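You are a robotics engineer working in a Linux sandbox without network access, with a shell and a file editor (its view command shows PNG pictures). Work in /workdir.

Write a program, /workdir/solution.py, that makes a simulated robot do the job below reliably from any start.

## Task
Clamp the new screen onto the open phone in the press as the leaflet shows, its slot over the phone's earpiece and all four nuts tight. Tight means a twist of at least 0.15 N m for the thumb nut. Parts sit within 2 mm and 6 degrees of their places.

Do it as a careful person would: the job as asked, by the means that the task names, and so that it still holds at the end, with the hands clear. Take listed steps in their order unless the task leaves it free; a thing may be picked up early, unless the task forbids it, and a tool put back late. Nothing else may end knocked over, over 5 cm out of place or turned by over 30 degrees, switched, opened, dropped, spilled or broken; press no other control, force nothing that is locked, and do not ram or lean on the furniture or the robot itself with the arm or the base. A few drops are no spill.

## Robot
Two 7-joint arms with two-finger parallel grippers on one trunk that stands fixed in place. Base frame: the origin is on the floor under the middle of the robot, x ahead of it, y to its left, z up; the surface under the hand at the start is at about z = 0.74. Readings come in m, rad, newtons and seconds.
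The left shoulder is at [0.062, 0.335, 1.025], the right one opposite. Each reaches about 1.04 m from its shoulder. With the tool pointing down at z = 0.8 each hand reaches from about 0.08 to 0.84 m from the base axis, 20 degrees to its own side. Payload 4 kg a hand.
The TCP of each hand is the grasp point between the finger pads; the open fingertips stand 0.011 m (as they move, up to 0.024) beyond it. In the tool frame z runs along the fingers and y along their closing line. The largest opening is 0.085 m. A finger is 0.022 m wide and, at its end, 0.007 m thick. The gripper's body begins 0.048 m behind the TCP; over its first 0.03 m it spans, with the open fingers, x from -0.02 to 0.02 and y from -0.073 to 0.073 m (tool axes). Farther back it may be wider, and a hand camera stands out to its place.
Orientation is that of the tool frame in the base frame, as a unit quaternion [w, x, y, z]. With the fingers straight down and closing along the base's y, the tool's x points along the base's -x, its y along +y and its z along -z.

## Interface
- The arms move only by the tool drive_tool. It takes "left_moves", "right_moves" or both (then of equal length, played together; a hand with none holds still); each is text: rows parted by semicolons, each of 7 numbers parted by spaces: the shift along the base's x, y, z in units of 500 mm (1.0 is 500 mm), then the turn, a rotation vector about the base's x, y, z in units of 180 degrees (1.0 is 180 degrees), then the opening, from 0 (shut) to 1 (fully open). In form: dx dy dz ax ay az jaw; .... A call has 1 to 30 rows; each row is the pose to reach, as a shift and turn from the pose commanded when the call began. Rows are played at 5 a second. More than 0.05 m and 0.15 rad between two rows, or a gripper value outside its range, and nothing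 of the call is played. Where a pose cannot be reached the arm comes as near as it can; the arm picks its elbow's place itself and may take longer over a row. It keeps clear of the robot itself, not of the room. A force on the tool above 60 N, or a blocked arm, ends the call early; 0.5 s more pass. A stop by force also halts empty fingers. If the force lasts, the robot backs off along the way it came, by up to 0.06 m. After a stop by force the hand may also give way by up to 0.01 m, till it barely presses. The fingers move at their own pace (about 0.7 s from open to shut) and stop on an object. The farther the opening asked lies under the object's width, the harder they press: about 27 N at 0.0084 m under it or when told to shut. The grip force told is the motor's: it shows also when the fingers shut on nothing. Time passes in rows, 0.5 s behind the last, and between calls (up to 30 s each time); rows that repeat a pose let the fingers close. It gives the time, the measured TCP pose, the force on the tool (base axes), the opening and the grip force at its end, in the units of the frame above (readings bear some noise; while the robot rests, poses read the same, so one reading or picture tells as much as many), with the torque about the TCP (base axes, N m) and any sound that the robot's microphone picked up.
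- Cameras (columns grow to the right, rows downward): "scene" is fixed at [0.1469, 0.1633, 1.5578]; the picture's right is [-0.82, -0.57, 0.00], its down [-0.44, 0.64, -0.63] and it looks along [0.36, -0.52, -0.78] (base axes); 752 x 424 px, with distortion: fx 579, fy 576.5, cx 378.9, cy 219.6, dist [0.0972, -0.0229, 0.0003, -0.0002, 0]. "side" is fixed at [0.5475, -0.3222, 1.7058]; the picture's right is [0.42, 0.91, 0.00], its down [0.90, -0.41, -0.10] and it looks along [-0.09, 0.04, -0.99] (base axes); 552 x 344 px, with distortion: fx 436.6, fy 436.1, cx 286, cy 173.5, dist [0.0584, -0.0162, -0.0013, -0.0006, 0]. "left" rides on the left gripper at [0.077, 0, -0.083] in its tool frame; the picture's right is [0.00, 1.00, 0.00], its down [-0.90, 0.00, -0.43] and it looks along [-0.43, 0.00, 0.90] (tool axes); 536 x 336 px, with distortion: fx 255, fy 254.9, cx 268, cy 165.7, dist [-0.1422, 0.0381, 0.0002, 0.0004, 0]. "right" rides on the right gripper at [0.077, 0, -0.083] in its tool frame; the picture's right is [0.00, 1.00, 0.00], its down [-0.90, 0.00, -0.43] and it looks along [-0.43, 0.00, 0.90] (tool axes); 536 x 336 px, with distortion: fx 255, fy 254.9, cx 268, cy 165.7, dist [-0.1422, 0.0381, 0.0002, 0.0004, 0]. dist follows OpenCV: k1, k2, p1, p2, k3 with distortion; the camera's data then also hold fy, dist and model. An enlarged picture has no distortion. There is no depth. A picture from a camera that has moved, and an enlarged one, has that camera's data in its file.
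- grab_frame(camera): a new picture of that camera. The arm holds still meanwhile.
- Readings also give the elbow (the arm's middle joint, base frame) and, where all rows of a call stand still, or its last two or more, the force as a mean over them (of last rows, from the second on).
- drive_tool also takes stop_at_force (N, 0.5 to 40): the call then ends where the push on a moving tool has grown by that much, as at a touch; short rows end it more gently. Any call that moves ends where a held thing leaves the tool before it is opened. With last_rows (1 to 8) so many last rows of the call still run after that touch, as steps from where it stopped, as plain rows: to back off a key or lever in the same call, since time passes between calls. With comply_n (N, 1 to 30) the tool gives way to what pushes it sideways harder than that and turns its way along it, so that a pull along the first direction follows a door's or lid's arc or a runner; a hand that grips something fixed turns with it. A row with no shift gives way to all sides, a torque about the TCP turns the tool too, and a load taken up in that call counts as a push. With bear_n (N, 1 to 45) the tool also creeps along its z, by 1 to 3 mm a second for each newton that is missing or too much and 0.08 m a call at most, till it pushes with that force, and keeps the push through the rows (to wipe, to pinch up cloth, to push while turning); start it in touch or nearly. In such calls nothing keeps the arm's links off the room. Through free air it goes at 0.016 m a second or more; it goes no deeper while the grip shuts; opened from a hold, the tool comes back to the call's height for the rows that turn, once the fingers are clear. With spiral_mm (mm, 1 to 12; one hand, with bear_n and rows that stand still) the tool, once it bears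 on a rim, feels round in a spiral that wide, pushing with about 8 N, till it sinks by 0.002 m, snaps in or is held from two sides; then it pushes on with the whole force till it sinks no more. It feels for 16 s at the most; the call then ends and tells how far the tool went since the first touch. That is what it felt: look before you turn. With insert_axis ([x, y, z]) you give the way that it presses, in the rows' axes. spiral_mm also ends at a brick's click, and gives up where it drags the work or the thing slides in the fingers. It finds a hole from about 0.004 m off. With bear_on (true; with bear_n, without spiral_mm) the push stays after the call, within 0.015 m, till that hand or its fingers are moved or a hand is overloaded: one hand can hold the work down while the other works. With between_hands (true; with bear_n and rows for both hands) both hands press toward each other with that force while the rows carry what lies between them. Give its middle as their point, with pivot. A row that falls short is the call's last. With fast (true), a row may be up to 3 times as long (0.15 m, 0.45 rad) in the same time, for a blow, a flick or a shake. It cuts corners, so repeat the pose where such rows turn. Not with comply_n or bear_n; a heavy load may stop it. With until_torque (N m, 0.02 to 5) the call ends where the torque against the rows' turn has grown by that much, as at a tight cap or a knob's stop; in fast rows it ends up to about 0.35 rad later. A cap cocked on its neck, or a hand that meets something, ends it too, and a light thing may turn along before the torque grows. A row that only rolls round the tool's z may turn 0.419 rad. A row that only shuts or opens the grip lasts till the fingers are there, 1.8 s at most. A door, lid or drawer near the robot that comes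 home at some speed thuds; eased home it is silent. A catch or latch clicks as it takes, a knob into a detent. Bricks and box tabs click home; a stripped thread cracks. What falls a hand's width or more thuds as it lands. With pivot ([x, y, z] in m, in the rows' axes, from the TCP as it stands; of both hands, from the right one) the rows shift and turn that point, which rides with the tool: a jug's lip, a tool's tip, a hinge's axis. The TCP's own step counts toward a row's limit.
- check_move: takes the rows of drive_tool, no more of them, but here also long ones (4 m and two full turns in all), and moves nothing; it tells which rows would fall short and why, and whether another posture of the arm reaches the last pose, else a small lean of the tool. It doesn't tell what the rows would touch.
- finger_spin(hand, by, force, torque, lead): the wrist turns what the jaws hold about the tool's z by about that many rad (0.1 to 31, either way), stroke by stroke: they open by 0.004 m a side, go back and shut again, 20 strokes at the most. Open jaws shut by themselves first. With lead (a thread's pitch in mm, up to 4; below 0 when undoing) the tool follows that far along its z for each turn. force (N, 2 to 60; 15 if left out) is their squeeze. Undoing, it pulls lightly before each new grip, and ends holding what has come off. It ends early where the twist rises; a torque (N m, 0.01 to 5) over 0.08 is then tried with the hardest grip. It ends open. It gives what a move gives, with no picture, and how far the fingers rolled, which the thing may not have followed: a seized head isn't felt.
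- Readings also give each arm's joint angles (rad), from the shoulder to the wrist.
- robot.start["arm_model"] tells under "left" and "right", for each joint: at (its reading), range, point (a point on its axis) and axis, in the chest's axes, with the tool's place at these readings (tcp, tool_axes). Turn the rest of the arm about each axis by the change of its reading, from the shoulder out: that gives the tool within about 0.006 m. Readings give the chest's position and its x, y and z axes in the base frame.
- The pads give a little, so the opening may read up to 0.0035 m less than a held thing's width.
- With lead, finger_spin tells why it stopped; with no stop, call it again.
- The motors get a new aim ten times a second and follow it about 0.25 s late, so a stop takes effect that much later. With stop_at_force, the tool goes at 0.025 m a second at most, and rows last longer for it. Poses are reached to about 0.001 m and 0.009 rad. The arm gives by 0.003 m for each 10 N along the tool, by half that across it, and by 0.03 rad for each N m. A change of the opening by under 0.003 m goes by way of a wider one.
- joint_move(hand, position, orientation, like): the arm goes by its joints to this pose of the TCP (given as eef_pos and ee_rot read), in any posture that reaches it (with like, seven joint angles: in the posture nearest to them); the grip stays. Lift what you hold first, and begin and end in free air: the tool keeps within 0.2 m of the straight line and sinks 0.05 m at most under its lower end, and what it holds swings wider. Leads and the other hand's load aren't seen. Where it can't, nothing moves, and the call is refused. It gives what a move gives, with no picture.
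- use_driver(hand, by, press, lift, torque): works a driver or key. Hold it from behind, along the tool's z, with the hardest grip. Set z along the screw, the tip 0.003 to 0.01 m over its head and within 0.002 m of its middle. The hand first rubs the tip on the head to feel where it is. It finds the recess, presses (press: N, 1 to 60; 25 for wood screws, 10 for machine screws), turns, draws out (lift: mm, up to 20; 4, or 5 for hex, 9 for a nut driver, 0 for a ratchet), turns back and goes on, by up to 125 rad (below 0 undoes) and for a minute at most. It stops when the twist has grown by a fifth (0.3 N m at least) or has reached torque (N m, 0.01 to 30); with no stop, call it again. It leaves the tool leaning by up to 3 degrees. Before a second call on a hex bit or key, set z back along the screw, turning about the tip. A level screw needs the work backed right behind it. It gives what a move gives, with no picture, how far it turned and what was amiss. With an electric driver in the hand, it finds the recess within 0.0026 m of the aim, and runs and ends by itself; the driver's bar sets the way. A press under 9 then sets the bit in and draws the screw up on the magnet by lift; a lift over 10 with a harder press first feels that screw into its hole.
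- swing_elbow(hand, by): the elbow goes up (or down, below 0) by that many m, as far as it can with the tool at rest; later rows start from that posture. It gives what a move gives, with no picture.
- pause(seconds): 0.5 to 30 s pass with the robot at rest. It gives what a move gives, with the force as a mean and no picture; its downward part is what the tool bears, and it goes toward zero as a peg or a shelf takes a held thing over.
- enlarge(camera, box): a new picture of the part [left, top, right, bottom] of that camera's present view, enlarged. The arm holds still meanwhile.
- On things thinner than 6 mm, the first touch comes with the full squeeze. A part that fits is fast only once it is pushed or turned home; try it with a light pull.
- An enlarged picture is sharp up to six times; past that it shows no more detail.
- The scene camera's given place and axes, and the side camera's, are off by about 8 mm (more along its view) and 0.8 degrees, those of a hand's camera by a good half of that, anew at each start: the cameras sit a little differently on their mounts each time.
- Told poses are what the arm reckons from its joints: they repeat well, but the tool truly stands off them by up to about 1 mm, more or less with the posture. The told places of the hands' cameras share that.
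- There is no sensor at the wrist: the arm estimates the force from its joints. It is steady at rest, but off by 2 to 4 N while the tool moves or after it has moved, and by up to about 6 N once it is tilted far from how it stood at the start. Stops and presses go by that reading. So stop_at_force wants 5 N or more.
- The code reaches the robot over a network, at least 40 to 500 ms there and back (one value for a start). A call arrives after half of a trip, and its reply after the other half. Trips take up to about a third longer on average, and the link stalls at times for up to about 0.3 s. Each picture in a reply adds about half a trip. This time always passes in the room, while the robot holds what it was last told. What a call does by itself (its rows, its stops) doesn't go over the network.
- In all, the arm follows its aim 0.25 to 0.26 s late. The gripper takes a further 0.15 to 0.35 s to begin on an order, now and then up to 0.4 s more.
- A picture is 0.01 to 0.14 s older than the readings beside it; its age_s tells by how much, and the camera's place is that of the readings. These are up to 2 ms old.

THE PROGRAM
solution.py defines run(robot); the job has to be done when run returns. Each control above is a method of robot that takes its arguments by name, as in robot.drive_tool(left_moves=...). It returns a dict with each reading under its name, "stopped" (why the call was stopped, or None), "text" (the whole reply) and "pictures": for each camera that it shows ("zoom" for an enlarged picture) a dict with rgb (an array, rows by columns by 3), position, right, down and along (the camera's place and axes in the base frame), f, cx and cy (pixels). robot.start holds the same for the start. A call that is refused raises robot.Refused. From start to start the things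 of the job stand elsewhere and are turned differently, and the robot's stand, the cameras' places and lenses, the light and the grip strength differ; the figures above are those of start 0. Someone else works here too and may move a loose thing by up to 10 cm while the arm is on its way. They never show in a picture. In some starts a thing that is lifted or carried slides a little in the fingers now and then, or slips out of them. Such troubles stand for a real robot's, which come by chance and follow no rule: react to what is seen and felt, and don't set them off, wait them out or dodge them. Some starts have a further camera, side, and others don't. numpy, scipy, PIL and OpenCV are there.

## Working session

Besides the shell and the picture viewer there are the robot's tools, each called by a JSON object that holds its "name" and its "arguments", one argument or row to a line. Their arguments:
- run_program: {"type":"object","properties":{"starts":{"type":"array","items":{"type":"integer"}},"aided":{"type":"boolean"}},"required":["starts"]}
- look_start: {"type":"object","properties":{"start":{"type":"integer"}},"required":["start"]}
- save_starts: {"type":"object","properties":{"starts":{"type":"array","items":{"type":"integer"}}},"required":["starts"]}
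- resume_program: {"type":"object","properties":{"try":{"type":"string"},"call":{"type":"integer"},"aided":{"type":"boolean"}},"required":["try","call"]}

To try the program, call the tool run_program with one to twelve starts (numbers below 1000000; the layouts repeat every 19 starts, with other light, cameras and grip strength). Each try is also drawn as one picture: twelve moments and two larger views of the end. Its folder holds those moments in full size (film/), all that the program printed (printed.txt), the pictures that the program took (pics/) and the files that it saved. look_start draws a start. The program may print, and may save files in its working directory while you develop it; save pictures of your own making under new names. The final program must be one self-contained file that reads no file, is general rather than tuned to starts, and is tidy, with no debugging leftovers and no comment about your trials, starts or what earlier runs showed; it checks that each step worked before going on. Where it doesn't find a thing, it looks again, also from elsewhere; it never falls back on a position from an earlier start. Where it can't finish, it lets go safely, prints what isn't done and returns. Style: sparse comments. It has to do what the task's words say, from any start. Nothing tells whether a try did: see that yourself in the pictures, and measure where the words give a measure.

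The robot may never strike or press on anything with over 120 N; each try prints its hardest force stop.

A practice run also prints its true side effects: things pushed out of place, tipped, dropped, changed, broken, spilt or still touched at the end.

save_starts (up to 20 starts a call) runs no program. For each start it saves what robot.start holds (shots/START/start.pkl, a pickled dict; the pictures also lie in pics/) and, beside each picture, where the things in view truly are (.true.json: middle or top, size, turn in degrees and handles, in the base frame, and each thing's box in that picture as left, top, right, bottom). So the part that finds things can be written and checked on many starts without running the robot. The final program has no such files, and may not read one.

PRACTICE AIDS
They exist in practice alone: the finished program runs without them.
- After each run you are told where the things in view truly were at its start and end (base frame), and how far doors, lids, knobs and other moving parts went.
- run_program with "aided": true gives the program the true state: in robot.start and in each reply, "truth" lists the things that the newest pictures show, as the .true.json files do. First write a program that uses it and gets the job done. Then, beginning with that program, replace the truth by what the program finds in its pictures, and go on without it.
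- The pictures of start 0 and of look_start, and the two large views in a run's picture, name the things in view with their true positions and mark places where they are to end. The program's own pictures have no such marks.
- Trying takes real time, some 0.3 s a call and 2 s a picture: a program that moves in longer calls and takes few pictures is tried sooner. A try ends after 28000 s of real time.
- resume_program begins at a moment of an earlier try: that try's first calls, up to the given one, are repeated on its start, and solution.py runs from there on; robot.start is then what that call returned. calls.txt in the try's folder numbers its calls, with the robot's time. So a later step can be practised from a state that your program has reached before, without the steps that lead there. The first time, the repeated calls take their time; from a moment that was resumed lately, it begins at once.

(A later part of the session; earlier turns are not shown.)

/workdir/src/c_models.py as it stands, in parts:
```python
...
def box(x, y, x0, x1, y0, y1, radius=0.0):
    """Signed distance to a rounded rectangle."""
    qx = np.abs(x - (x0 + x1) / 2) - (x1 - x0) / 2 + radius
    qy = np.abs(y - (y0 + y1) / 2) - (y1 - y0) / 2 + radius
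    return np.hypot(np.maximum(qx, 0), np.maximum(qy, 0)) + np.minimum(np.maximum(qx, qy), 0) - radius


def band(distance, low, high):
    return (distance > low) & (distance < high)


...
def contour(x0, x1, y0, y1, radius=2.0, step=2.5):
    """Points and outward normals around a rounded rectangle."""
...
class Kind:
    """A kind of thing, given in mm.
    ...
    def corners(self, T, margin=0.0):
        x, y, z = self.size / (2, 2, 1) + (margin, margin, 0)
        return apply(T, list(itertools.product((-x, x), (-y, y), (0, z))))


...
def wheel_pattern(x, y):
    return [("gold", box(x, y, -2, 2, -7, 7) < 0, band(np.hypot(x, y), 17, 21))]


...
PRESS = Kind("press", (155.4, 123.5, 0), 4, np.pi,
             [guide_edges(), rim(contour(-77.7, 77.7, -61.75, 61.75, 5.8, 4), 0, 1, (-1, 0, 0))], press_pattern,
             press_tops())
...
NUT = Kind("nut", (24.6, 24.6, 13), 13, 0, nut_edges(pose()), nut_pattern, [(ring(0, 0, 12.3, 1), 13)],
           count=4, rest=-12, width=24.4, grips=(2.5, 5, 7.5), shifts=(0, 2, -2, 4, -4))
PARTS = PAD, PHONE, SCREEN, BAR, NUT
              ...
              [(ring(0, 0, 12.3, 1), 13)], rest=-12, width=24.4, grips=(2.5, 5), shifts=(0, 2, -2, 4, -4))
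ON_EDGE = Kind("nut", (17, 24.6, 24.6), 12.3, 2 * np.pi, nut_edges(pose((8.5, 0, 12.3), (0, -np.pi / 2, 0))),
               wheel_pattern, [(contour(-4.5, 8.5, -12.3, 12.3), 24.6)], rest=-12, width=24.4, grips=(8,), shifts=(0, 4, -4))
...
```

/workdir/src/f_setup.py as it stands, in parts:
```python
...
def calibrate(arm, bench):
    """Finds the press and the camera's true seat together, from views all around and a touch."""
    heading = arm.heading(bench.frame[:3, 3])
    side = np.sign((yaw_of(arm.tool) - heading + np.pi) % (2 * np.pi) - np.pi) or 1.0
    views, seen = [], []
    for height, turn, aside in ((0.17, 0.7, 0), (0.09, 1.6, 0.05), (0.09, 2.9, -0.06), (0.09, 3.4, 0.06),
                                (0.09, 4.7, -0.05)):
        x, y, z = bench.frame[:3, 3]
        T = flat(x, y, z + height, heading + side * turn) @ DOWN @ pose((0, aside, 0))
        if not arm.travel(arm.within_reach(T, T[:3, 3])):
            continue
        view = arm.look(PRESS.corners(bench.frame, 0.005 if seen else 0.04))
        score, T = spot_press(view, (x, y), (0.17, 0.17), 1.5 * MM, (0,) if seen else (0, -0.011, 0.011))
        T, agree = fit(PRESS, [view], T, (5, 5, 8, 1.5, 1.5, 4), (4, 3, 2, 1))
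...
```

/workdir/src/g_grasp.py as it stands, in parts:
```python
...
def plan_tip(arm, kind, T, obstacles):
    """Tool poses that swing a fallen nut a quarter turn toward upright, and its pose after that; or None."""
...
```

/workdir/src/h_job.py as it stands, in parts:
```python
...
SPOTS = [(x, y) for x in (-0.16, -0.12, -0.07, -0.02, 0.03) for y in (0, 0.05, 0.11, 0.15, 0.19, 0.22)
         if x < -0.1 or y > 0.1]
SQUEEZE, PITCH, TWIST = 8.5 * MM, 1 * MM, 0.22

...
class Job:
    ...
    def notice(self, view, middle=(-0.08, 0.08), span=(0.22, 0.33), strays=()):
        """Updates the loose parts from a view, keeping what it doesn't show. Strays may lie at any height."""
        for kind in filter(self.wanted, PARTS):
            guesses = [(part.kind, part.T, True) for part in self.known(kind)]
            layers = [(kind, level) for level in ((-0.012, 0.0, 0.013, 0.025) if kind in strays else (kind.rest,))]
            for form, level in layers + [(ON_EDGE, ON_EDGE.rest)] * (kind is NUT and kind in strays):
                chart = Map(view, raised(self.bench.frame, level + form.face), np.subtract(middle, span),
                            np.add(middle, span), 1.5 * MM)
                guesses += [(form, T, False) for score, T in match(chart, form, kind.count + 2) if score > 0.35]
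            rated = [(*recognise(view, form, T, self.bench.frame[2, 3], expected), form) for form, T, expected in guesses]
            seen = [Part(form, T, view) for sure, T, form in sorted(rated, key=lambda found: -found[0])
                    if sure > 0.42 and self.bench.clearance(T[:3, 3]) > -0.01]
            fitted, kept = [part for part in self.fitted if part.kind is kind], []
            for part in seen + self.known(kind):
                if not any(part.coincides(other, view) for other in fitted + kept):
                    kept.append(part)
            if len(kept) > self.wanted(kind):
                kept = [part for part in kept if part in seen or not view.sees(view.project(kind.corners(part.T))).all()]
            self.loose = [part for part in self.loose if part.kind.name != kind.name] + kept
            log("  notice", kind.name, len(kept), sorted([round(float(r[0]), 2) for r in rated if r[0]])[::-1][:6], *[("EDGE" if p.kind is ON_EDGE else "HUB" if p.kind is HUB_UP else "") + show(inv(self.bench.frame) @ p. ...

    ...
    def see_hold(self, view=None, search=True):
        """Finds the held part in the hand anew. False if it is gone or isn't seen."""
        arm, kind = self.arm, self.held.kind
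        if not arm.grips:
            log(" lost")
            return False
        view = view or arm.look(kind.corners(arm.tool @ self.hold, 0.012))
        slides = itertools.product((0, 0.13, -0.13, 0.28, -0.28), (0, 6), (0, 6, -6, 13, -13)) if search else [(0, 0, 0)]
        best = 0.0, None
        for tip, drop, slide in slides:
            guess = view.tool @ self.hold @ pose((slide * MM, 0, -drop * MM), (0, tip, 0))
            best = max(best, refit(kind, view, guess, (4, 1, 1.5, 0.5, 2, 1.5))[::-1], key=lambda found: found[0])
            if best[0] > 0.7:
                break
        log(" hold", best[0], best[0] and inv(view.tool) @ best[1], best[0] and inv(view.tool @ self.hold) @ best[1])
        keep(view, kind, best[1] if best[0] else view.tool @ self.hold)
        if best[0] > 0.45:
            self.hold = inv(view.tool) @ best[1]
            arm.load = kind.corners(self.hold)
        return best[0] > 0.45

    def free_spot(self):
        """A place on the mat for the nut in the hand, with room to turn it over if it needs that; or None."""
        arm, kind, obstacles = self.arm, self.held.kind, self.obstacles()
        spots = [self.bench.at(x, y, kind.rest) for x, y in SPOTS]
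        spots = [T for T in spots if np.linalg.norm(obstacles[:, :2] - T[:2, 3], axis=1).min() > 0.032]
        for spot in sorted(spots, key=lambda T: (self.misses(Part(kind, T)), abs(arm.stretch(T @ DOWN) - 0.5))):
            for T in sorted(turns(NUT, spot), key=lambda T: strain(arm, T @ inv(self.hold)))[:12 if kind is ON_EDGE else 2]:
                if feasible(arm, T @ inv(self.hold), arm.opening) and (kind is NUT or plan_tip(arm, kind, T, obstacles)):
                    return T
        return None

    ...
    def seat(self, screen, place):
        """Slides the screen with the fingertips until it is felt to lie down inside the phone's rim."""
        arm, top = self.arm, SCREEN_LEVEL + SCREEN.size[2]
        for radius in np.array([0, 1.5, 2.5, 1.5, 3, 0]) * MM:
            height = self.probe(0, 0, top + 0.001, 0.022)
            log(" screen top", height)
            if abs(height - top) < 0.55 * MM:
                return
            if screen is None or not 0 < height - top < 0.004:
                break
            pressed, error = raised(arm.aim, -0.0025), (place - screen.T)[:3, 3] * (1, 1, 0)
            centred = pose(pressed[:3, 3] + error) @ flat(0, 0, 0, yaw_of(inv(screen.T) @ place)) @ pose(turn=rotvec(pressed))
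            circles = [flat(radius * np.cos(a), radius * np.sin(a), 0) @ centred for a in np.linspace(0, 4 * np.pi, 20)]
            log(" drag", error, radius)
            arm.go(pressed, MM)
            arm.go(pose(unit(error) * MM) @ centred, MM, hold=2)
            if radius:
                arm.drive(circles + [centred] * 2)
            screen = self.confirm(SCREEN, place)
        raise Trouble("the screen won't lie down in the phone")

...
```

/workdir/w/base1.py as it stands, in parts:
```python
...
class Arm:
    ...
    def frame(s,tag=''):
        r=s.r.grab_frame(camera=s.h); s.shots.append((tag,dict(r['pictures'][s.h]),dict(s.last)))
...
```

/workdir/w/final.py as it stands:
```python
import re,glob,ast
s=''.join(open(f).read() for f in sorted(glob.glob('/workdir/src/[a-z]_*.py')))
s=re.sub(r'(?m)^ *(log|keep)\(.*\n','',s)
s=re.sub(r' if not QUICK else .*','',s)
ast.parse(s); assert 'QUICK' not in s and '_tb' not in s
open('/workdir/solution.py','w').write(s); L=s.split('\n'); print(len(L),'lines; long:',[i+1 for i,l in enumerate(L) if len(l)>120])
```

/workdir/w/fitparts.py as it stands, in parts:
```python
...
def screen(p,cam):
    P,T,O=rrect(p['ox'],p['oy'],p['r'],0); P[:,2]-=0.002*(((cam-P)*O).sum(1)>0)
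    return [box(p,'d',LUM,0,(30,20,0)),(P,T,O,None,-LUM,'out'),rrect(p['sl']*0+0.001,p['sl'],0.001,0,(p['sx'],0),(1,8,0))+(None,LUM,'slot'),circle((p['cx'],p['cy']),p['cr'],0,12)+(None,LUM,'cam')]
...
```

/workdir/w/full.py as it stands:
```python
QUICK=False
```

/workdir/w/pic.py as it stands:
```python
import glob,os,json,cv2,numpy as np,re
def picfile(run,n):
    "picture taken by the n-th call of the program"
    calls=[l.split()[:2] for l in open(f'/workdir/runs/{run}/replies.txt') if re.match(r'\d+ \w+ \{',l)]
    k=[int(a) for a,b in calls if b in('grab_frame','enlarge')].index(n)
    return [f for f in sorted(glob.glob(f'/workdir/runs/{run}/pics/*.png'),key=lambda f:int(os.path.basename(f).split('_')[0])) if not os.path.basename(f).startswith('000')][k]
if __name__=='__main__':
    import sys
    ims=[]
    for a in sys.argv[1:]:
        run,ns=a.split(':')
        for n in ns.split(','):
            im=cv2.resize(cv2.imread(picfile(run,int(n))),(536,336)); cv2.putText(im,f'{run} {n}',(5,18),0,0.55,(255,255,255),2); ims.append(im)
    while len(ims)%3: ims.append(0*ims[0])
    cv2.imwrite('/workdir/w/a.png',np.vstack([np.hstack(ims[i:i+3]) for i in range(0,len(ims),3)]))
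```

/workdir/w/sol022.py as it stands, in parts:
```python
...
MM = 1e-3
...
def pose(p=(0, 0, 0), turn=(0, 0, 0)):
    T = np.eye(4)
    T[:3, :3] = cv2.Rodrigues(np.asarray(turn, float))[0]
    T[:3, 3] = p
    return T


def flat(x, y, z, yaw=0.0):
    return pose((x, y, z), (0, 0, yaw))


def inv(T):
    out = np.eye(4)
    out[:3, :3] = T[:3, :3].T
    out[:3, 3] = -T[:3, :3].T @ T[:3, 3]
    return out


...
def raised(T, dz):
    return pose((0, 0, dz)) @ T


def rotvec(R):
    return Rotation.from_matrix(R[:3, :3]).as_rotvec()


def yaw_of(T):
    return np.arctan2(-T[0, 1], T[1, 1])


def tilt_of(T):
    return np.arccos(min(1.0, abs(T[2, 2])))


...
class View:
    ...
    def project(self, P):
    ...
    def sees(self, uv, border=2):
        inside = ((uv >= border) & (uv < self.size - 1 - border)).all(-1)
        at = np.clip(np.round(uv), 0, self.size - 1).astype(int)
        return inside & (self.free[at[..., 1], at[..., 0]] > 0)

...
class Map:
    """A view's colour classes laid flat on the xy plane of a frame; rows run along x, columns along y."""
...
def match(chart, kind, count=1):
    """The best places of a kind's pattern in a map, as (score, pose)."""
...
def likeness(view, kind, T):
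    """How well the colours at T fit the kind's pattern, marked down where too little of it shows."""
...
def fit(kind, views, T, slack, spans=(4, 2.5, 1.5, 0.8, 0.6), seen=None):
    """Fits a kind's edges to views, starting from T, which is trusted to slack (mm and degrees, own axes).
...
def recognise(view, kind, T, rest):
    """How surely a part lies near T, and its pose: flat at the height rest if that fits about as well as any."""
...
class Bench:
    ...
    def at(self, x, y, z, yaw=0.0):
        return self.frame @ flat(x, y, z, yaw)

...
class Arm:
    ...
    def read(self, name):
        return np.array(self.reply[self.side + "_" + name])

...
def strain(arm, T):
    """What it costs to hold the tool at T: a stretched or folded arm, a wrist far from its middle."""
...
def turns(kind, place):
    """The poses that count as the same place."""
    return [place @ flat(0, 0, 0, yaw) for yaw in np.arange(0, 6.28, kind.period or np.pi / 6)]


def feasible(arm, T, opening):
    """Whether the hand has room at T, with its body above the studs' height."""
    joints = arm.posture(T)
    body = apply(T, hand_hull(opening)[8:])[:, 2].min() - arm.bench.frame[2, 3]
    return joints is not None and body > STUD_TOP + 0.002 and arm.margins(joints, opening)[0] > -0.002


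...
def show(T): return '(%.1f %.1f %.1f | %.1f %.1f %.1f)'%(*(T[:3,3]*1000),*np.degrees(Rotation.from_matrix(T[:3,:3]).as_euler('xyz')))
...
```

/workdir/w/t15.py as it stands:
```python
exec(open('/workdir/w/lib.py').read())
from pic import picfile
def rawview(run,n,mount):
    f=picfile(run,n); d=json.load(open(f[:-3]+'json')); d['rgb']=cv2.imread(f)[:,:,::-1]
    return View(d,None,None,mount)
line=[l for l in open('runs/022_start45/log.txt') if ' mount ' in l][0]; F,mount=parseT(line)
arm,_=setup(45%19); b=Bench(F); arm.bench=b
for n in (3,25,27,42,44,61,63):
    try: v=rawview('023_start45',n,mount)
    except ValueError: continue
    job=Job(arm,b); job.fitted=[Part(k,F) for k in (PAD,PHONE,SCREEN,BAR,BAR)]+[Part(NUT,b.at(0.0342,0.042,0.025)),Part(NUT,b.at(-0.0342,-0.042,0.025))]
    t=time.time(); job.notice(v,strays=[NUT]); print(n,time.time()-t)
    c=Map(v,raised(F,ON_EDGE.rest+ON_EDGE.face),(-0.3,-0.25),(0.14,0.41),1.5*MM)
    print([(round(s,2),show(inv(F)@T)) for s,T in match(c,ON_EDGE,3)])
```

View /workdir/w/a.png

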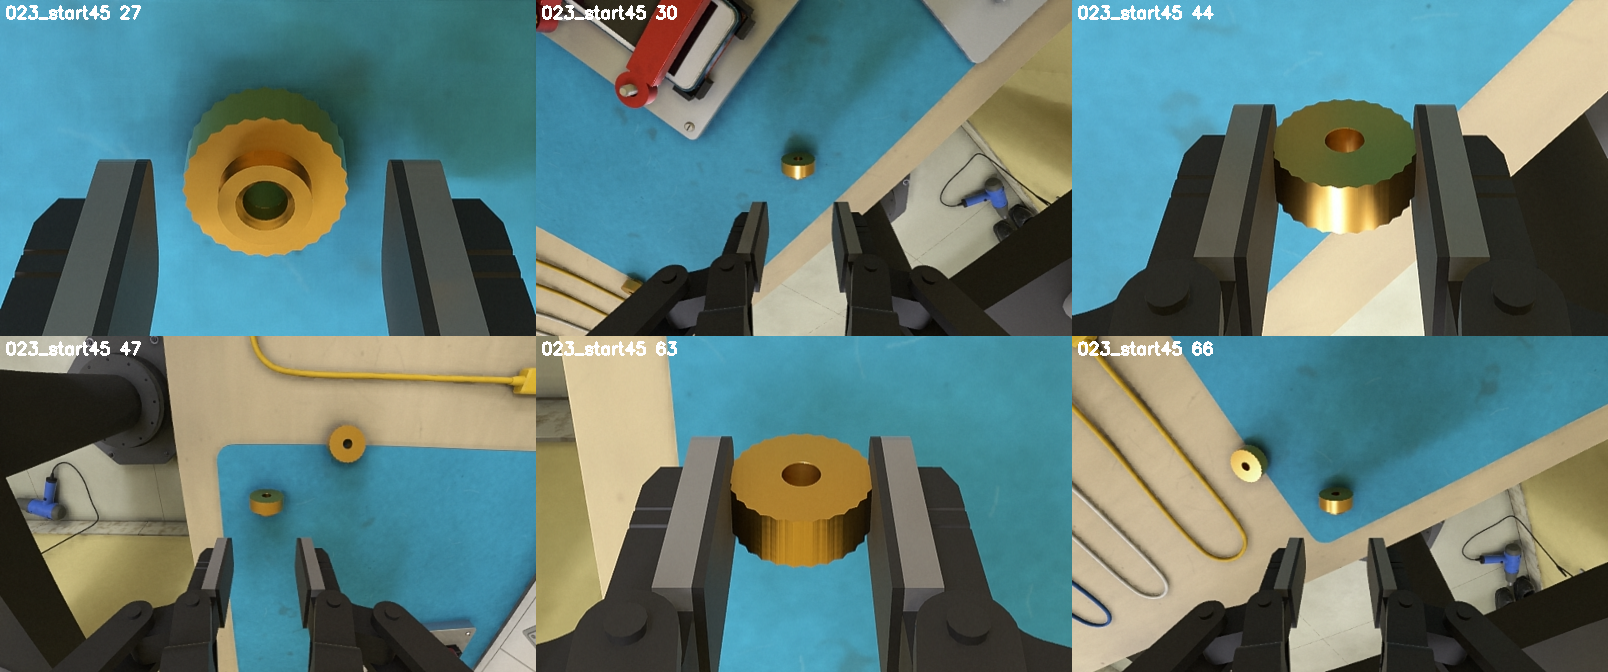

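```bash
cd /workdir && sed -i 's/for n in (3,25,27,42,44,61,63):/for n in (6,30,47,66):/' w/t15.py && python3 w/t15.py
```

```text
  notice nut 2 [0.88, 0.84, 0.84, 0.73, 0.72, 0.65] (-146.5 24.9 -12.0 | 0.0 0.0 9.9) (-105.0 262.6 -15.2 | 0.0 0.0 -8.9)
6 4.313052415847778
[(1.0, '(-150.0 21.5 -12.0 | 0.0 0.0 20.0)'), (0.98, '(-30.0 -49.0 -12.0 | 0.0 0.0 45.0)'), (0.97, '(-111.0 339.5 -12.0 | 0.0 0.0 85.0)')]
  notice nut 0 [0.36, 0.25, 0.24, 0.23]
30 2.7211570739746094
[(1.0, '(-103.5 249.5 -12.0 | 0.0 0.0 0.0)'), (0.95, '(-88.5 326.0 -12.0 | 0.0 0.0 90.0)'), (0.95, '(-34.5 326.0 -12.0 | 0.0 0.0 100.0)')]
  notice nut 1 [0.86, 0.85, 0.78, 0.35, 0.33, 0.29] (-105.0 261.4 -12.0 | 0.0 0.0 3.0)
47 2.799409866333008
[(1.0, '(-163.5 212.0 -12.0 | 0.0 0.0 65.0)'), (1.0, '(-109.5 261.5 -12.0 | 0.0 0.0 0.0)'), (0.97, '(9.0 306.5 -12.0 | 0.0 0.0 90.0)')]
  notice nut 1 [0.93, 0.8, 0.34, 0.26, 0.25, 0.25] (-105.0 261.3 -14.4 | 0.0 0.0 3.0)
66 4.771244764328003
[(1.0, '(-163.5 219.5 -12.0 | 0.0 0.0 135.0)'), (1.0, '(-102.0 266.0 -12.0 | 0.0 0.0 45.0)'), (0.97, '(12.0 300.5 -12.0 | 0.0 0.0 135.0)')]
```

```bash
cd /workdir && cat > w/t16.py <<'E'
exec(open('/workdir/w/t15.py').read().split('for n in')[0])
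true={30:(-145.7,26.6,129.8),47:(-159,219.4,-90),66:(-158.3,220.2,150.2)}
for face in (12.3,17,21):
  ON_EDGE.face=face*MM
  for n in (30,47,66):
    v=rawview('023_start45',n,mount)
    c=Map(v,raised(F,ON_EDGE.rest+ON_EDGE.face),(-0.3,-0.25),(0.14,0.41),1.5*MM)
    for s,T in match(c,ON_EDGE,6):
        d=np.linalg.norm((inv(F)@T)[:2,3]*1000-true[n][:2])
        if s<0.35: continue
        r=[fit(ON_EDGE,[v],T@flat(0,0,0,a),(6,6,.01,.01,.01,15),(6,4,2.5,1.5,.8,.6)) for a in np.arange(12)*np.pi/6]
        P,ag=max(r,key=lambda f:f[1])
        print(face,n,'TRUE' if d<15 else '    ','%.2f d %.1f agree %.2f like %.2f'%(s,d,ag,likeness(v,ON_EDGE,P)),show(inv(F)@P))
E
python3 w/t16.py
```

```text
12.3 30      1.00 d 226.9 agree 0.35 like 0.81 (-105.6 250.8 -12.0 | 0.0 -0.0 -68.8)
12.3 30      0.95 d 304.8 agree 0.21 like 0.31 (-91.5 321.1 -12.0 | -0.0 -0.0 168.9)
12.3 30      0.95 d 319.4 agree 0.28 like 0.88 (-34.9 327.3 -12.0 | 0.0 -0.0 105.2)
12.3 30      0.94 d 284.1 agree 0.24 like 0.80 (-26.6 284.8 -12.0 | -0.0 -0.0 122.9)
12.3 30 TRUE 0.94 d 7.3 agree 0.42 like 0.27 (-148.4 20.2 -12.0 | -0.0 -0.0 -142.7)
12.3 30      0.91 d 261.8 agree 0.22 like 0.43 (-86.3 278.4 -12.0 | -0.0 0.0 30.2)
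12.3 47 TRUE 1.00 d 8.7 agree 0.26 like 1.00 (-159.1 211.4 -12.0 | 0.0 -0.0 90.2)
12.3 47      1.00 d 65.0 agree 0.32 like 0.96 (-106.0 257.2 -12.0 | 0.0 0.0 -148.0)
12.3 47      0.97 d 189.2 agree 0.59 like 0.25 (18.1 306.7 -12.0 | -0.0 -0.0 -105.1)
12.3 47      0.96 d 93.1 agree 0.38 like 0.39 (-162.3 318.5 -12.0 | 0.0 -0.0 50.8)
12.3 47      0.95 d 118.9 agree 0.81 like -0.05 (-77.8 308.8 -12.0 | 0.0 0.0 -88.2)
12.3 47      0.95 d 151.9 agree 0.81 like 0.07 (-34.0 310.0 -12.0 | -0.0 0.0 -88.0)
12.3 66 TRUE 1.00 d 5.2 agree 0.33 like 0.38 (-159.7 214.0 -12.0 | -0.0 -0.0 -125.2)
12.3 66      1.00 d 72.6 agree 0.33 like 0.72 (-104.6 262.4 -12.0 | 0.0 -0.0 -82.1)
12.3 66      0.97 d 188.3 agree 0.38 like 0.46 (13.1 299.4 -12.0 | 0.0 -0.0 73.4)
12.3 66      0.96 d 189.5 agree 0.29 like -0.07 (-11.5 347.2 -12.0 | -0.0 -0.0 -94.9)
12.3 66      0.94 d 155.7 agree 0.28 like 0.58 (-25.8 300.7 -12.0 | 0.0 -0.0 103.5)
12.3 66      0.93 d 173.0 agree 0.17 like 0.44 (-33.1 342.5 -12.0 | -0.0 0.0 -132.7)
17 30      1.00 d 219.2 agree 0.46 like 0.84 (-104.7 237.5 -12.0 | -0.0 0.0 129.9)
17 30      0.95 d 294.2 agree 0.38 like 0.12 (-92.8 308.4 -12.0 | -0.0 -0.0 -178.5)
17 30      0.95 d 310.4 agree 0.21 like 0.48 (-37.5 312.8 -12.0 | -0.0 0.0 168.8)
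17 30      0.94 d 278.0 agree 0.24 like -0.02 (-23.5 284.1 -12.0 | 0.0 -0.0 143.9)
17 30      0.92 d 253.0 agree 0.34 like 0.29 (-84.3 267.3 -12.0 | -0.0 -0.0 179.1)
17 30 TRUE 0.92 d 6.2 agree 0.35 like 0.71 (-153.0 22.4 -12.0 | 0.0 -0.0 5.9)
17 47 TRUE 1.00 d 6.3 agree 0.29 like 0.99 (-162.4 214.8 -12.0 | 0.0 -0.0 52.9)
17 47      1.00 d 63.8 agree 0.43 like 0.78 (-114.9 261.8 -12.0 | -0.0 0.0 44.6)
17 47      0.97 d 185.3 agree 0.43 like 0.91 (8.4 307.4 -12.0 | 0.0 -0.0 74.2)
17 47      0.96 d 91.6 agree 0.37 like 0.32 (-161.2 317.0 -12.0 | 0.0 -0.0 55.9)
17 47      0.95 d 121.0 agree 0.81 like -0.09 (-75.8 308.8 -12.0 | 0.0 0.0 -88.1)
17 47      0.95 d 154.4 agree 0.81 like 0.05 (-29.4 310.2 -12.0 | -0.0 0.0 -88.1)
17 66      1.00 d 69.3 agree 0.33 like 0.89 (-104.0 262.5 -12.0 | -0.0 -0.0 -79.2)
17 66 TRUE 1.00 d 3.8 agree 0.87 like 0.90 (-157.9 219.9 -12.0 | -0.0 -0.0 150.3)
17 66      0.97 d 174.8 agree 0.38 like 0.15 (-0.1 300.8 -12.0 | 0.0 -0.0 95.0)
17 66      0.95 d 184.3 agree 0.33 like -0.09 (-14.5 343.4 -12.0 | 0.0 0.0 73.6)
17 66      0.94 d 156.8 agree 0.30 like -0.08 (-19.2 300.8 -12.0 | 0.0 0.0 85.6)
17 66      0.94 d 139.3 agree 0.16 like 0.58 (-43.8 292.9 -12.0 | -0.0 -0.0 112.7)
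21 30      1.00 d 211.8 agree 0.48 like 0.87 (-104.8 237.4 -12.0 | 0.0 0.0 130.3)
21 30      0.95 d 300.9 agree 0.25 like 0.45 (-37.6 312.0 -12.0 | 0.0 0.0 168.9)
21 30      0.95 d 267.2 agree 0.14 like 0.08 (-34.0 259.4 -12.0 | 0.0 -0.0 -2.9)
21 30      0.95 d 286.6 agree 0.31 like 0.89 (-88.3 308.4 -12.0 | -0.0 -0.0 85.7)
21 30      0.92 d 247.8 agree 0.26 like 0.18 (-80.4 260.6 -12.0 | 0.0 0.0 83.9)
21 30      0.90 d 291.9 agree 0.18 like 0.49 (-61.9 308.9 -12.0 | -0.0 -0.0 0.0)
21 47 TRUE 1.00 d 4.7 agree 0.95 like 1.00 (-158.9 219.1 -12.0 | -0.0 -0.0 -89.9)
21 47      1.00 d 63.7 agree 0.43 like 0.89 (-109.8 265.4 -12.0 | 0.0 0.0 -178.3)
21 47      0.97 d 181.9 agree 0.32 like 0.89 (4.6 306.4 -12.0 | -0.0 0.0 -68.1)
21 47      0.95 d 154.4 agree 0.81 like 0.01 (-29.4 310.2 -12.0 | -0.0 0.0 -88.1)
21 47      0.94 d 122.1 agree 0.81 like -0.10 (-73.8 308.9 -12.0 | 0.0 0.0 -88.0)
21 47      0.94 d 91.6 agree 0.37 like 0.31 (-161.2 317.0 -12.0 | 0.0 -0.0 55.9)
21 66      1.00 d 69.5 agree 0.32 like 0.98 (-105.9 262.4 -12.0 | 0.0 -0.0 -91.5)
21 66 TRUE 1.00 d 3.9 agree 0.88 like 0.98 (-157.9 219.8 -12.0 | -0.0 -0.0 150.5)
21 66      0.97 d 170.8 agree 0.15 like 0.31 (-6.6 291.8 -12.0 | 0.0 -0.0 160.3)
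21 66      0.96 d 174.6 agree 0.15 like 0.36 (-25.0 335.4 -12.0 | 0.0 -0.0 177.0)
21 66      0.94 d 152.8 agree 0.21 like 0.38 (-25.5 295.5 -12.0 | -0.0 -0.0 104.7)
21 66      0.94 d 135.1 agree 0.13 like 0.25 (-45.8 286.5 -12.0 | -0.0 0.0 165.9)
```

```bash
cd /workdir && python3 - <<'E'
p='src/c_models.py'; s=open(p).read()
s=s.replace('''    return [("gold", box(x, y, -2, 2, -7, 7) < 0, band(np.hypot(x, y), 17, 21))]''','''    return [("gold", box(x, y, -4, 4, -9, 9) < 0, band(np.hypot(x, y), 16, 20))]''')
s=s.replace('ON_EDGE = Kind("nut", (17, 24.6, 24.6), 12.3,','ON_EDGE = Kind("nut", (17, 24.6, 24.6), 21,')
open(p,'w').write(s)
E
cat > w/t16.py <<'E'
exec(open('/workdir/w/t15.py').read().split('for n in')[0])
true={30:(-145.7,26.6,129.8),47:(-159,219.4,-90),66:(-158.3,220.2,150.2)}
for n in (30,47,66):
    v=rawview('023_start45',n,mount)
    c=Map(v,raised(F,ON_EDGE.rest+ON_EDGE.face),(-0.3,-0.25),(0.14,0.41),1.5*MM)
    for s,T in match(c,ON_EDGE,6):
        d=np.linalg.norm((inv(F)@T)[:2,3]*1000-true[n][:2])
        sure,P=recognise(v,ON_EDGE,T,F[2,3],False)
        print(n,'TRUE' if d<15 else '    ','%.2f d %.1f sure %.2f like %.2f'%(s,d,sure,likeness(v,ON_EDGE,P)),show(inv(F)@T),show(inv(F)@P))
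E
python3 w/t16.py
```

```text
30      1.00 d 212.8 sure 0.37 like 0.98 (-100.5 234.5 -12.0 | 0.0 0.0 155.0) (-101.4 235.0 -12.0 | 0.0 0.0 159.2)
30 TRUE 0.84 d 0.6 sure 0.68 like 0.84 (-145.5 26.0 -12.0 | 0.0 0.0 135.0) (-145.6 26.2 -12.0 | 0.0 0.0 130.4)
30      0.83 d 301.5 sure 0.00 like 0.35 (-37.5 308.0 -12.0 | 0.0 0.0 90.0) (-37.6 309.2 -10.6 | 0.0 0.2 155.8)
30      0.81 d 270.6 sure 0.00 like 0.64 (-25.5 269.0 -12.0 | 0.0 0.0 90.0) (-23.9 267.6 -10.9 | 0.0 -0.3 111.9)
30      0.78 d 259.7 sure 0.00 like 0.36 (-45.0 266.0 -12.0 | 0.0 0.0 90.0) (-44.4 265.7 -11.1 | -0.0 3.4 174.7)
30      0.78 d 287.5 sure 0.00 like 0.36 (-87.0 308.0 -12.0 | 0.0 0.0 90.0) (-89.8 305.7 -10.3 | -0.0 -3.6 -147.1)
47 TRUE 0.99 d 1.5 sure 0.94 like 0.98 (-160.5 219.5 -12.0 | 0.0 0.0 90.0) (-158.9 219.1 -12.0 | 0.0 0.0 -89.8)
47      0.99 d 72.3 sure 0.28 like 0.82 (-105.0 267.5 -12.0 | 0.0 0.0 45.0) (-106.8 268.2 -12.0 | 0.0 0.0 150.2)
47      0.89 d 183.2 sure 0.17 like 0.48 (3.0 305.0 -12.0 | 0.0 0.0 55.0) (6.8 306.6 -12.0 | 0.0 0.0 -66.9)
47      0.52 d 155.3 sure 0.17 like 0.21 (-31.5 308.0 -12.0 | 0.0 0.0 90.0) (-31.8 310.1 -12.0 | 0.0 0.0 -88.1)
47      0.51 d 121.0 sure 0.15 like 0.29 (-72.0 303.5 -12.0 | 0.0 0.0 90.0) (-76.9 302.1 -12.0 | 0.0 0.0 91.7)
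47      0.51 d 91.6 sure 0.04 like 0.03 (-157.5 311.0 -12.0 | 0.0 0.0 45.0) (-152.9 313.3 -14.1 | 0.0 0.0 -98.3)
66 TRUE 0.93 d 1.0 sure 0.83 like 0.94 (-159.0 219.5 -12.0 | 0.0 0.0 155.0) (-157.9 219.8 -12.0 | 0.0 0.0 150.6)
66      0.90 d 69.8 sure 0.31 like 0.76 (-99.0 257.0 -12.0 | 0.0 0.0 0.0) (-97.9 255.0 -12.0 | 0.0 0.0 179.5)
66      0.76 d 174.2 sure 0.00 like 0.58 (0.0 293.0 -12.0 | 0.0 0.0 90.0) (1.2 295.0 -13.3 | -0.0 -1.3 58.6)
66      0.65 d 164.6 sure 0.00 like 0.47 (-37.5 332.0 -12.0 | 0.0 0.0 90.0) (-39.7 332.7 -11.8 | -0.1 -0.5 120.5)
66      0.59 d 142.9 sure 0.00 like 0.39 (-34.5 291.5 -12.0 | 0.0 0.0 90.0) (-33.7 291.5 -12.3 | 0.0 0.5 62.1)
66      0.58 d 152.0 sure 0.00 like 0.40 (-57.0 333.5 -12.0 | 0.0 0.0 90.0) (-56.8 332.8 -11.5 | 0.0 -0.5 116.8)
```

```bash
cd /workdir && python3 w/final.py && awk 'length>120 {print FILENAME": "FNR": "$0}' src/*.py | grep -v ' log(' ; python3 -m pyflakes solution.py 2>&1 | head; python3 - <<'E'
import ast,re
s=open('/workdir/solution.py').read()
t=ast.parse(s)
names=set()
for n in ast.walk(t):
    if isinstance(n,(ast.FunctionDef,ast.ClassDef)): names.add(n.name)
    if isinstance(n,ast.Name) and isinstance(n.ctx,ast.Store): names.add(n.id)
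    if isinstance(n,ast.Attribute) and isinstance(n.ctx,ast.Store): names.add(n.attr)
print([n for n in names if len(re.findall(r'\b'+n+r'\b',s))<2])
E
```

```text
1471 lines; long: [188, 291, 374, 430, 799, 811, 1032, 1040, 1197, 1215, 1216, 1286, 1353]
src/c_models.py: 40:     columns = [np.broadcast_to(np.array(c, float), (len(point), 3)) for c in (point, tangent, out, face_a, face_b, change)]
src/c_models.py: 143:     return [("green", boards, battery | shield | band(body, -3, 4)), ("dark", battery | chip, shield | band(body, -4, 0))]
src/c_models.py: 226:                wheel_pattern, [(contour(-4.5, 8.5, -12.3, 12.3), 24.6)], rest=-12, width=24.4, grips=(8,), shifts=(0, 4, -4))
src/d_find.py: 55:     response = np.where(change.any(1, keepdims=True), (step * change[:, None]).sum(2), np.linalg.norm(step, axis=2) / 1.7)
src/f_setup.py: 59:             bench.frame, agree, arm.mount = fit(PRESS, views, flat(*T[:2, 3], z, yaw_of(T)), (15, 15, 0.1, 0.05, 0.05, 4),
src/f_setup.py: 71:     bench.frame, agree, arm.mount = fit(PRESS, views, bench.frame, (15, 15, 0.1, 0.05, 0.05, 4), (1.5, 1.5, 1, 0.7, 0.6),
src/h_job.py: 66:             rated = [(*recognise(view, form, T, self.bench.frame[2, 3], expected), form) for form, T, expected in guesses]
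src/h_job.py: 74:                 kept = [part for part in kept if part in seen or not view.sees(view.project(kind.corners(part.T))).all()]
src/h_job.py: 242:         slides = itertools.product((0, 0.13, -0.13, 0.28, -0.28), (0, 6), (0, 6, -6, 13, -13)) if search else [(0, 0, 0)]
src/h_job.py: 262:             for T in sorted(turns(NUT, spot), key=lambda T: strain(arm, T @ inv(self.hold)))[:12 if kind is ON_EDGE else 2]:
src/h_job.py: 263:                 if feasible(arm, T @ inv(self.hold), arm.opening) and (kind is NUT or plan_tip(arm, kind, T, obstacles)):
src/h_job.py: 339:             if agree > 0.4 and np.abs(off[:2, 3]).max() < slack and abs(off[2, 3]) < max(slack, 2 * MM) and tilt_of(off) < 0.04:
src/h_job.py: 408:             centred = pose(pressed[:3, 3] + error) @ flat(0, 0, 0, yaw_of(inv(screen.T) @ place)) @ pose(turn=rotvec(pressed))
python3.13: No module named pyflakes
[]
```

```bash
cd /workdir && python3 - <<'E'
def sub(p,*pairs):
    s=open('src/'+p).read()
    for a,b in pairs:
        assert s.count(a)==1,(p,a,s.count(a))
        s=s.replace(a,b)
    open('src/'+p,'w').write(s)
sub('c_models.py',
('''    columns = [np.broadcast_to(np.array(c, float), (len(point), 3)) for c in (point, tangent, out, face_a, face_b, change)]
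    return np.stack(columns, 1)
''','''    columns = point, tangent, out, face_a, face_b, change
    return np.stack([np.broadcast_to(np.array(column, float), (len(point), 3)) for column in columns], 1)
'''),
('''    return [("green", boards, battery | shield | band(body, -3, 4)), ("dark", battery | chip, shield | band(body, -4, 0))]''',
'''    return [("green", boards, battery | shield | band(body, -3, 4)),
            ("dark", battery | chip, shield | band(body, -4, 0))]'''),
('''               wheel_pattern, [(contour(-4.5, 8.5, -12.3, 12.3), 24.6)], rest=-12, width=24.4, grips=(8,), shifts=(0, 4, -4))''',
'''               wheel_pattern, [(contour(-4.5, 8.5, -12.3, 12.3), 24.6)],
               rest=-12, width=24.4, grips=(8,), shifts=(0, 4, -4))'''))
sub('d_find.py',
('''    response = np.where(change.any(1, keepdims=True), (step * change[:, None]).sum(2), np.linalg.norm(step, axis=2) / 1.7)
''','''    directed, plain = (step * change[:, None]).sum(2), np.linalg.norm(step, axis=2) / 1.7
    response = np.where(change.any(1, keepdims=True), directed, plain)
'''))
sub('f_setup.py',
('''    views, seen = [], []
''','''    views, seen, slack = [], [], (15, 15, 0.1, 0.05, 0.05, 4)
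'''),
('''            bench.frame, agree, arm.mount = fit(PRESS, views, flat(*T[:2, 3], z, yaw_of(T)), (15, 15, 0.1, 0.05, 0.05, 4),
                                                (1.5, 1.5, 1), seen)
''','''            bench.frame, _, arm.mount = fit(PRESS, views, flat(*T[:2, 3], z, yaw_of(T)), slack, (1.5, 1.5, 1), seen)
'''),
('''    bench.frame, agree, arm.mount = fit(PRESS, views, bench.frame, (15, 15, 0.1, 0.05, 0.05, 4), (1.5, 1.5, 1, 0.7, 0.6),
                                        seen)
''','''    bench.frame, agree, arm.mount = fit(PRESS, views, bench.frame, slack, (1.5, 1.5, 1, 0.7, 0.6), seen)
'''))
sub('h_job.py',
('''        for kind in filter(self.wanted, PARTS):
            guesses''','''        plate = self.bench.frame[2, 3]
        for kind in filter(self.wanted, PARTS):
            guesses'''),
('recognise(view, form, T, self.bench.frame[2, 3], expected)','recognise(view, form, T, plate, expected)'),
('''                kept = [part for part in kept if part in seen or not view.sees(view.project(kind.corners(part.T))).all()]''',
'''                kept = [p for p in kept if p in seen or not view.sees(view.project(kind.corners(p.T))).all()]'''),
('''        slides = itertools.product((0, 0.13, -0.13, 0.28, -0.28), (0, 6), (0, 6, -6, 13, -13)) if search else [(0, 0, 0)]
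        best = 0.0, None
        for tip, drop, slide in slides:
''','''        best = 0.0, None
        for tip, drop, slide in SLIDES if search else SLIDES[:1]:
'''),
('''SQUEEZE, PITCH, TWIST''','''SLIDES = list(itertools.product((0, 0.13, -0.13, 0.28, -0.28), (0, 6), (0, 6, -6, 13, -13)))
SQUEEZE, PITCH, TWIST'''),
('''        spots = [self.bench.at(x, y, kind.rest) for x, y in SPOTS]
''','''        grip, spots = inv(self.hold), [self.bench.at(x, y, kind.rest) for x, y in SPOTS]
'''),
('''            for T in sorted(turns(NUT, spot), key=lambda T: strain(arm, T @ inv(self.hold)))[:12 if kind is ON_EDGE else 2]:
                if feasible(arm, T @ inv(self.hold), arm.opening) and (kind is NUT or plan_tip(arm, kind, T, obstacles)):
''','''            for T in sorted(turns(NUT, spot), key=lambda T: strain(arm, T @ grip))[:12 if kind is ON_EDGE else 2]:
                if feasible(arm, T @ grip, arm.opening) and (kind is NUT or plan_tip(arm, kind, T, obstacles)):
'''),
('''            if agree > 0.4 and np.abs(off[:2, 3]).max() < slack and abs(off[2, 3]) < max(slack, 2 * MM) and tilt_of(off) < 0.04:
''','''            if agree > 0.4 and (np.abs(off[:3, 3]) < (slack, slack, max(slack, 2 * MM))).all() and tilt_of(off) < 0.04:
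'''),
('''        for radius in np.array([0, 1.5, 2.5, 1.5, 3, 0]) * MM:
''','''        for radius in (0, 1.5 * MM, 2.5 * MM, 1.5 * MM, 3 * MM, None):
'''),
('''            if screen is None or not 0 < height - top < 0.004:''','''            if radius is None or screen is None or not 0 < height - top < 0.004:'''),
('''            centred = pose(pressed[:3, 3] + error) @ flat(0, 0, 0, yaw_of(inv(screen.T) @ place)) @ pose(turn=rotvec(pressed))
''','''            centred = flat(*pressed[:3, 3] + error, yaw_of(inv(screen.T) @ place)) @ pose(turn=rotvec(pressed))
'''))
E
python3 w/final.py; sh build.sh w/full.py; python3 -c "
import sys; sys.path.insert(0,'.'); import solution"; rm -rf __pycache__
```

```text
1473 lines; long: []
1526 solution.py
```

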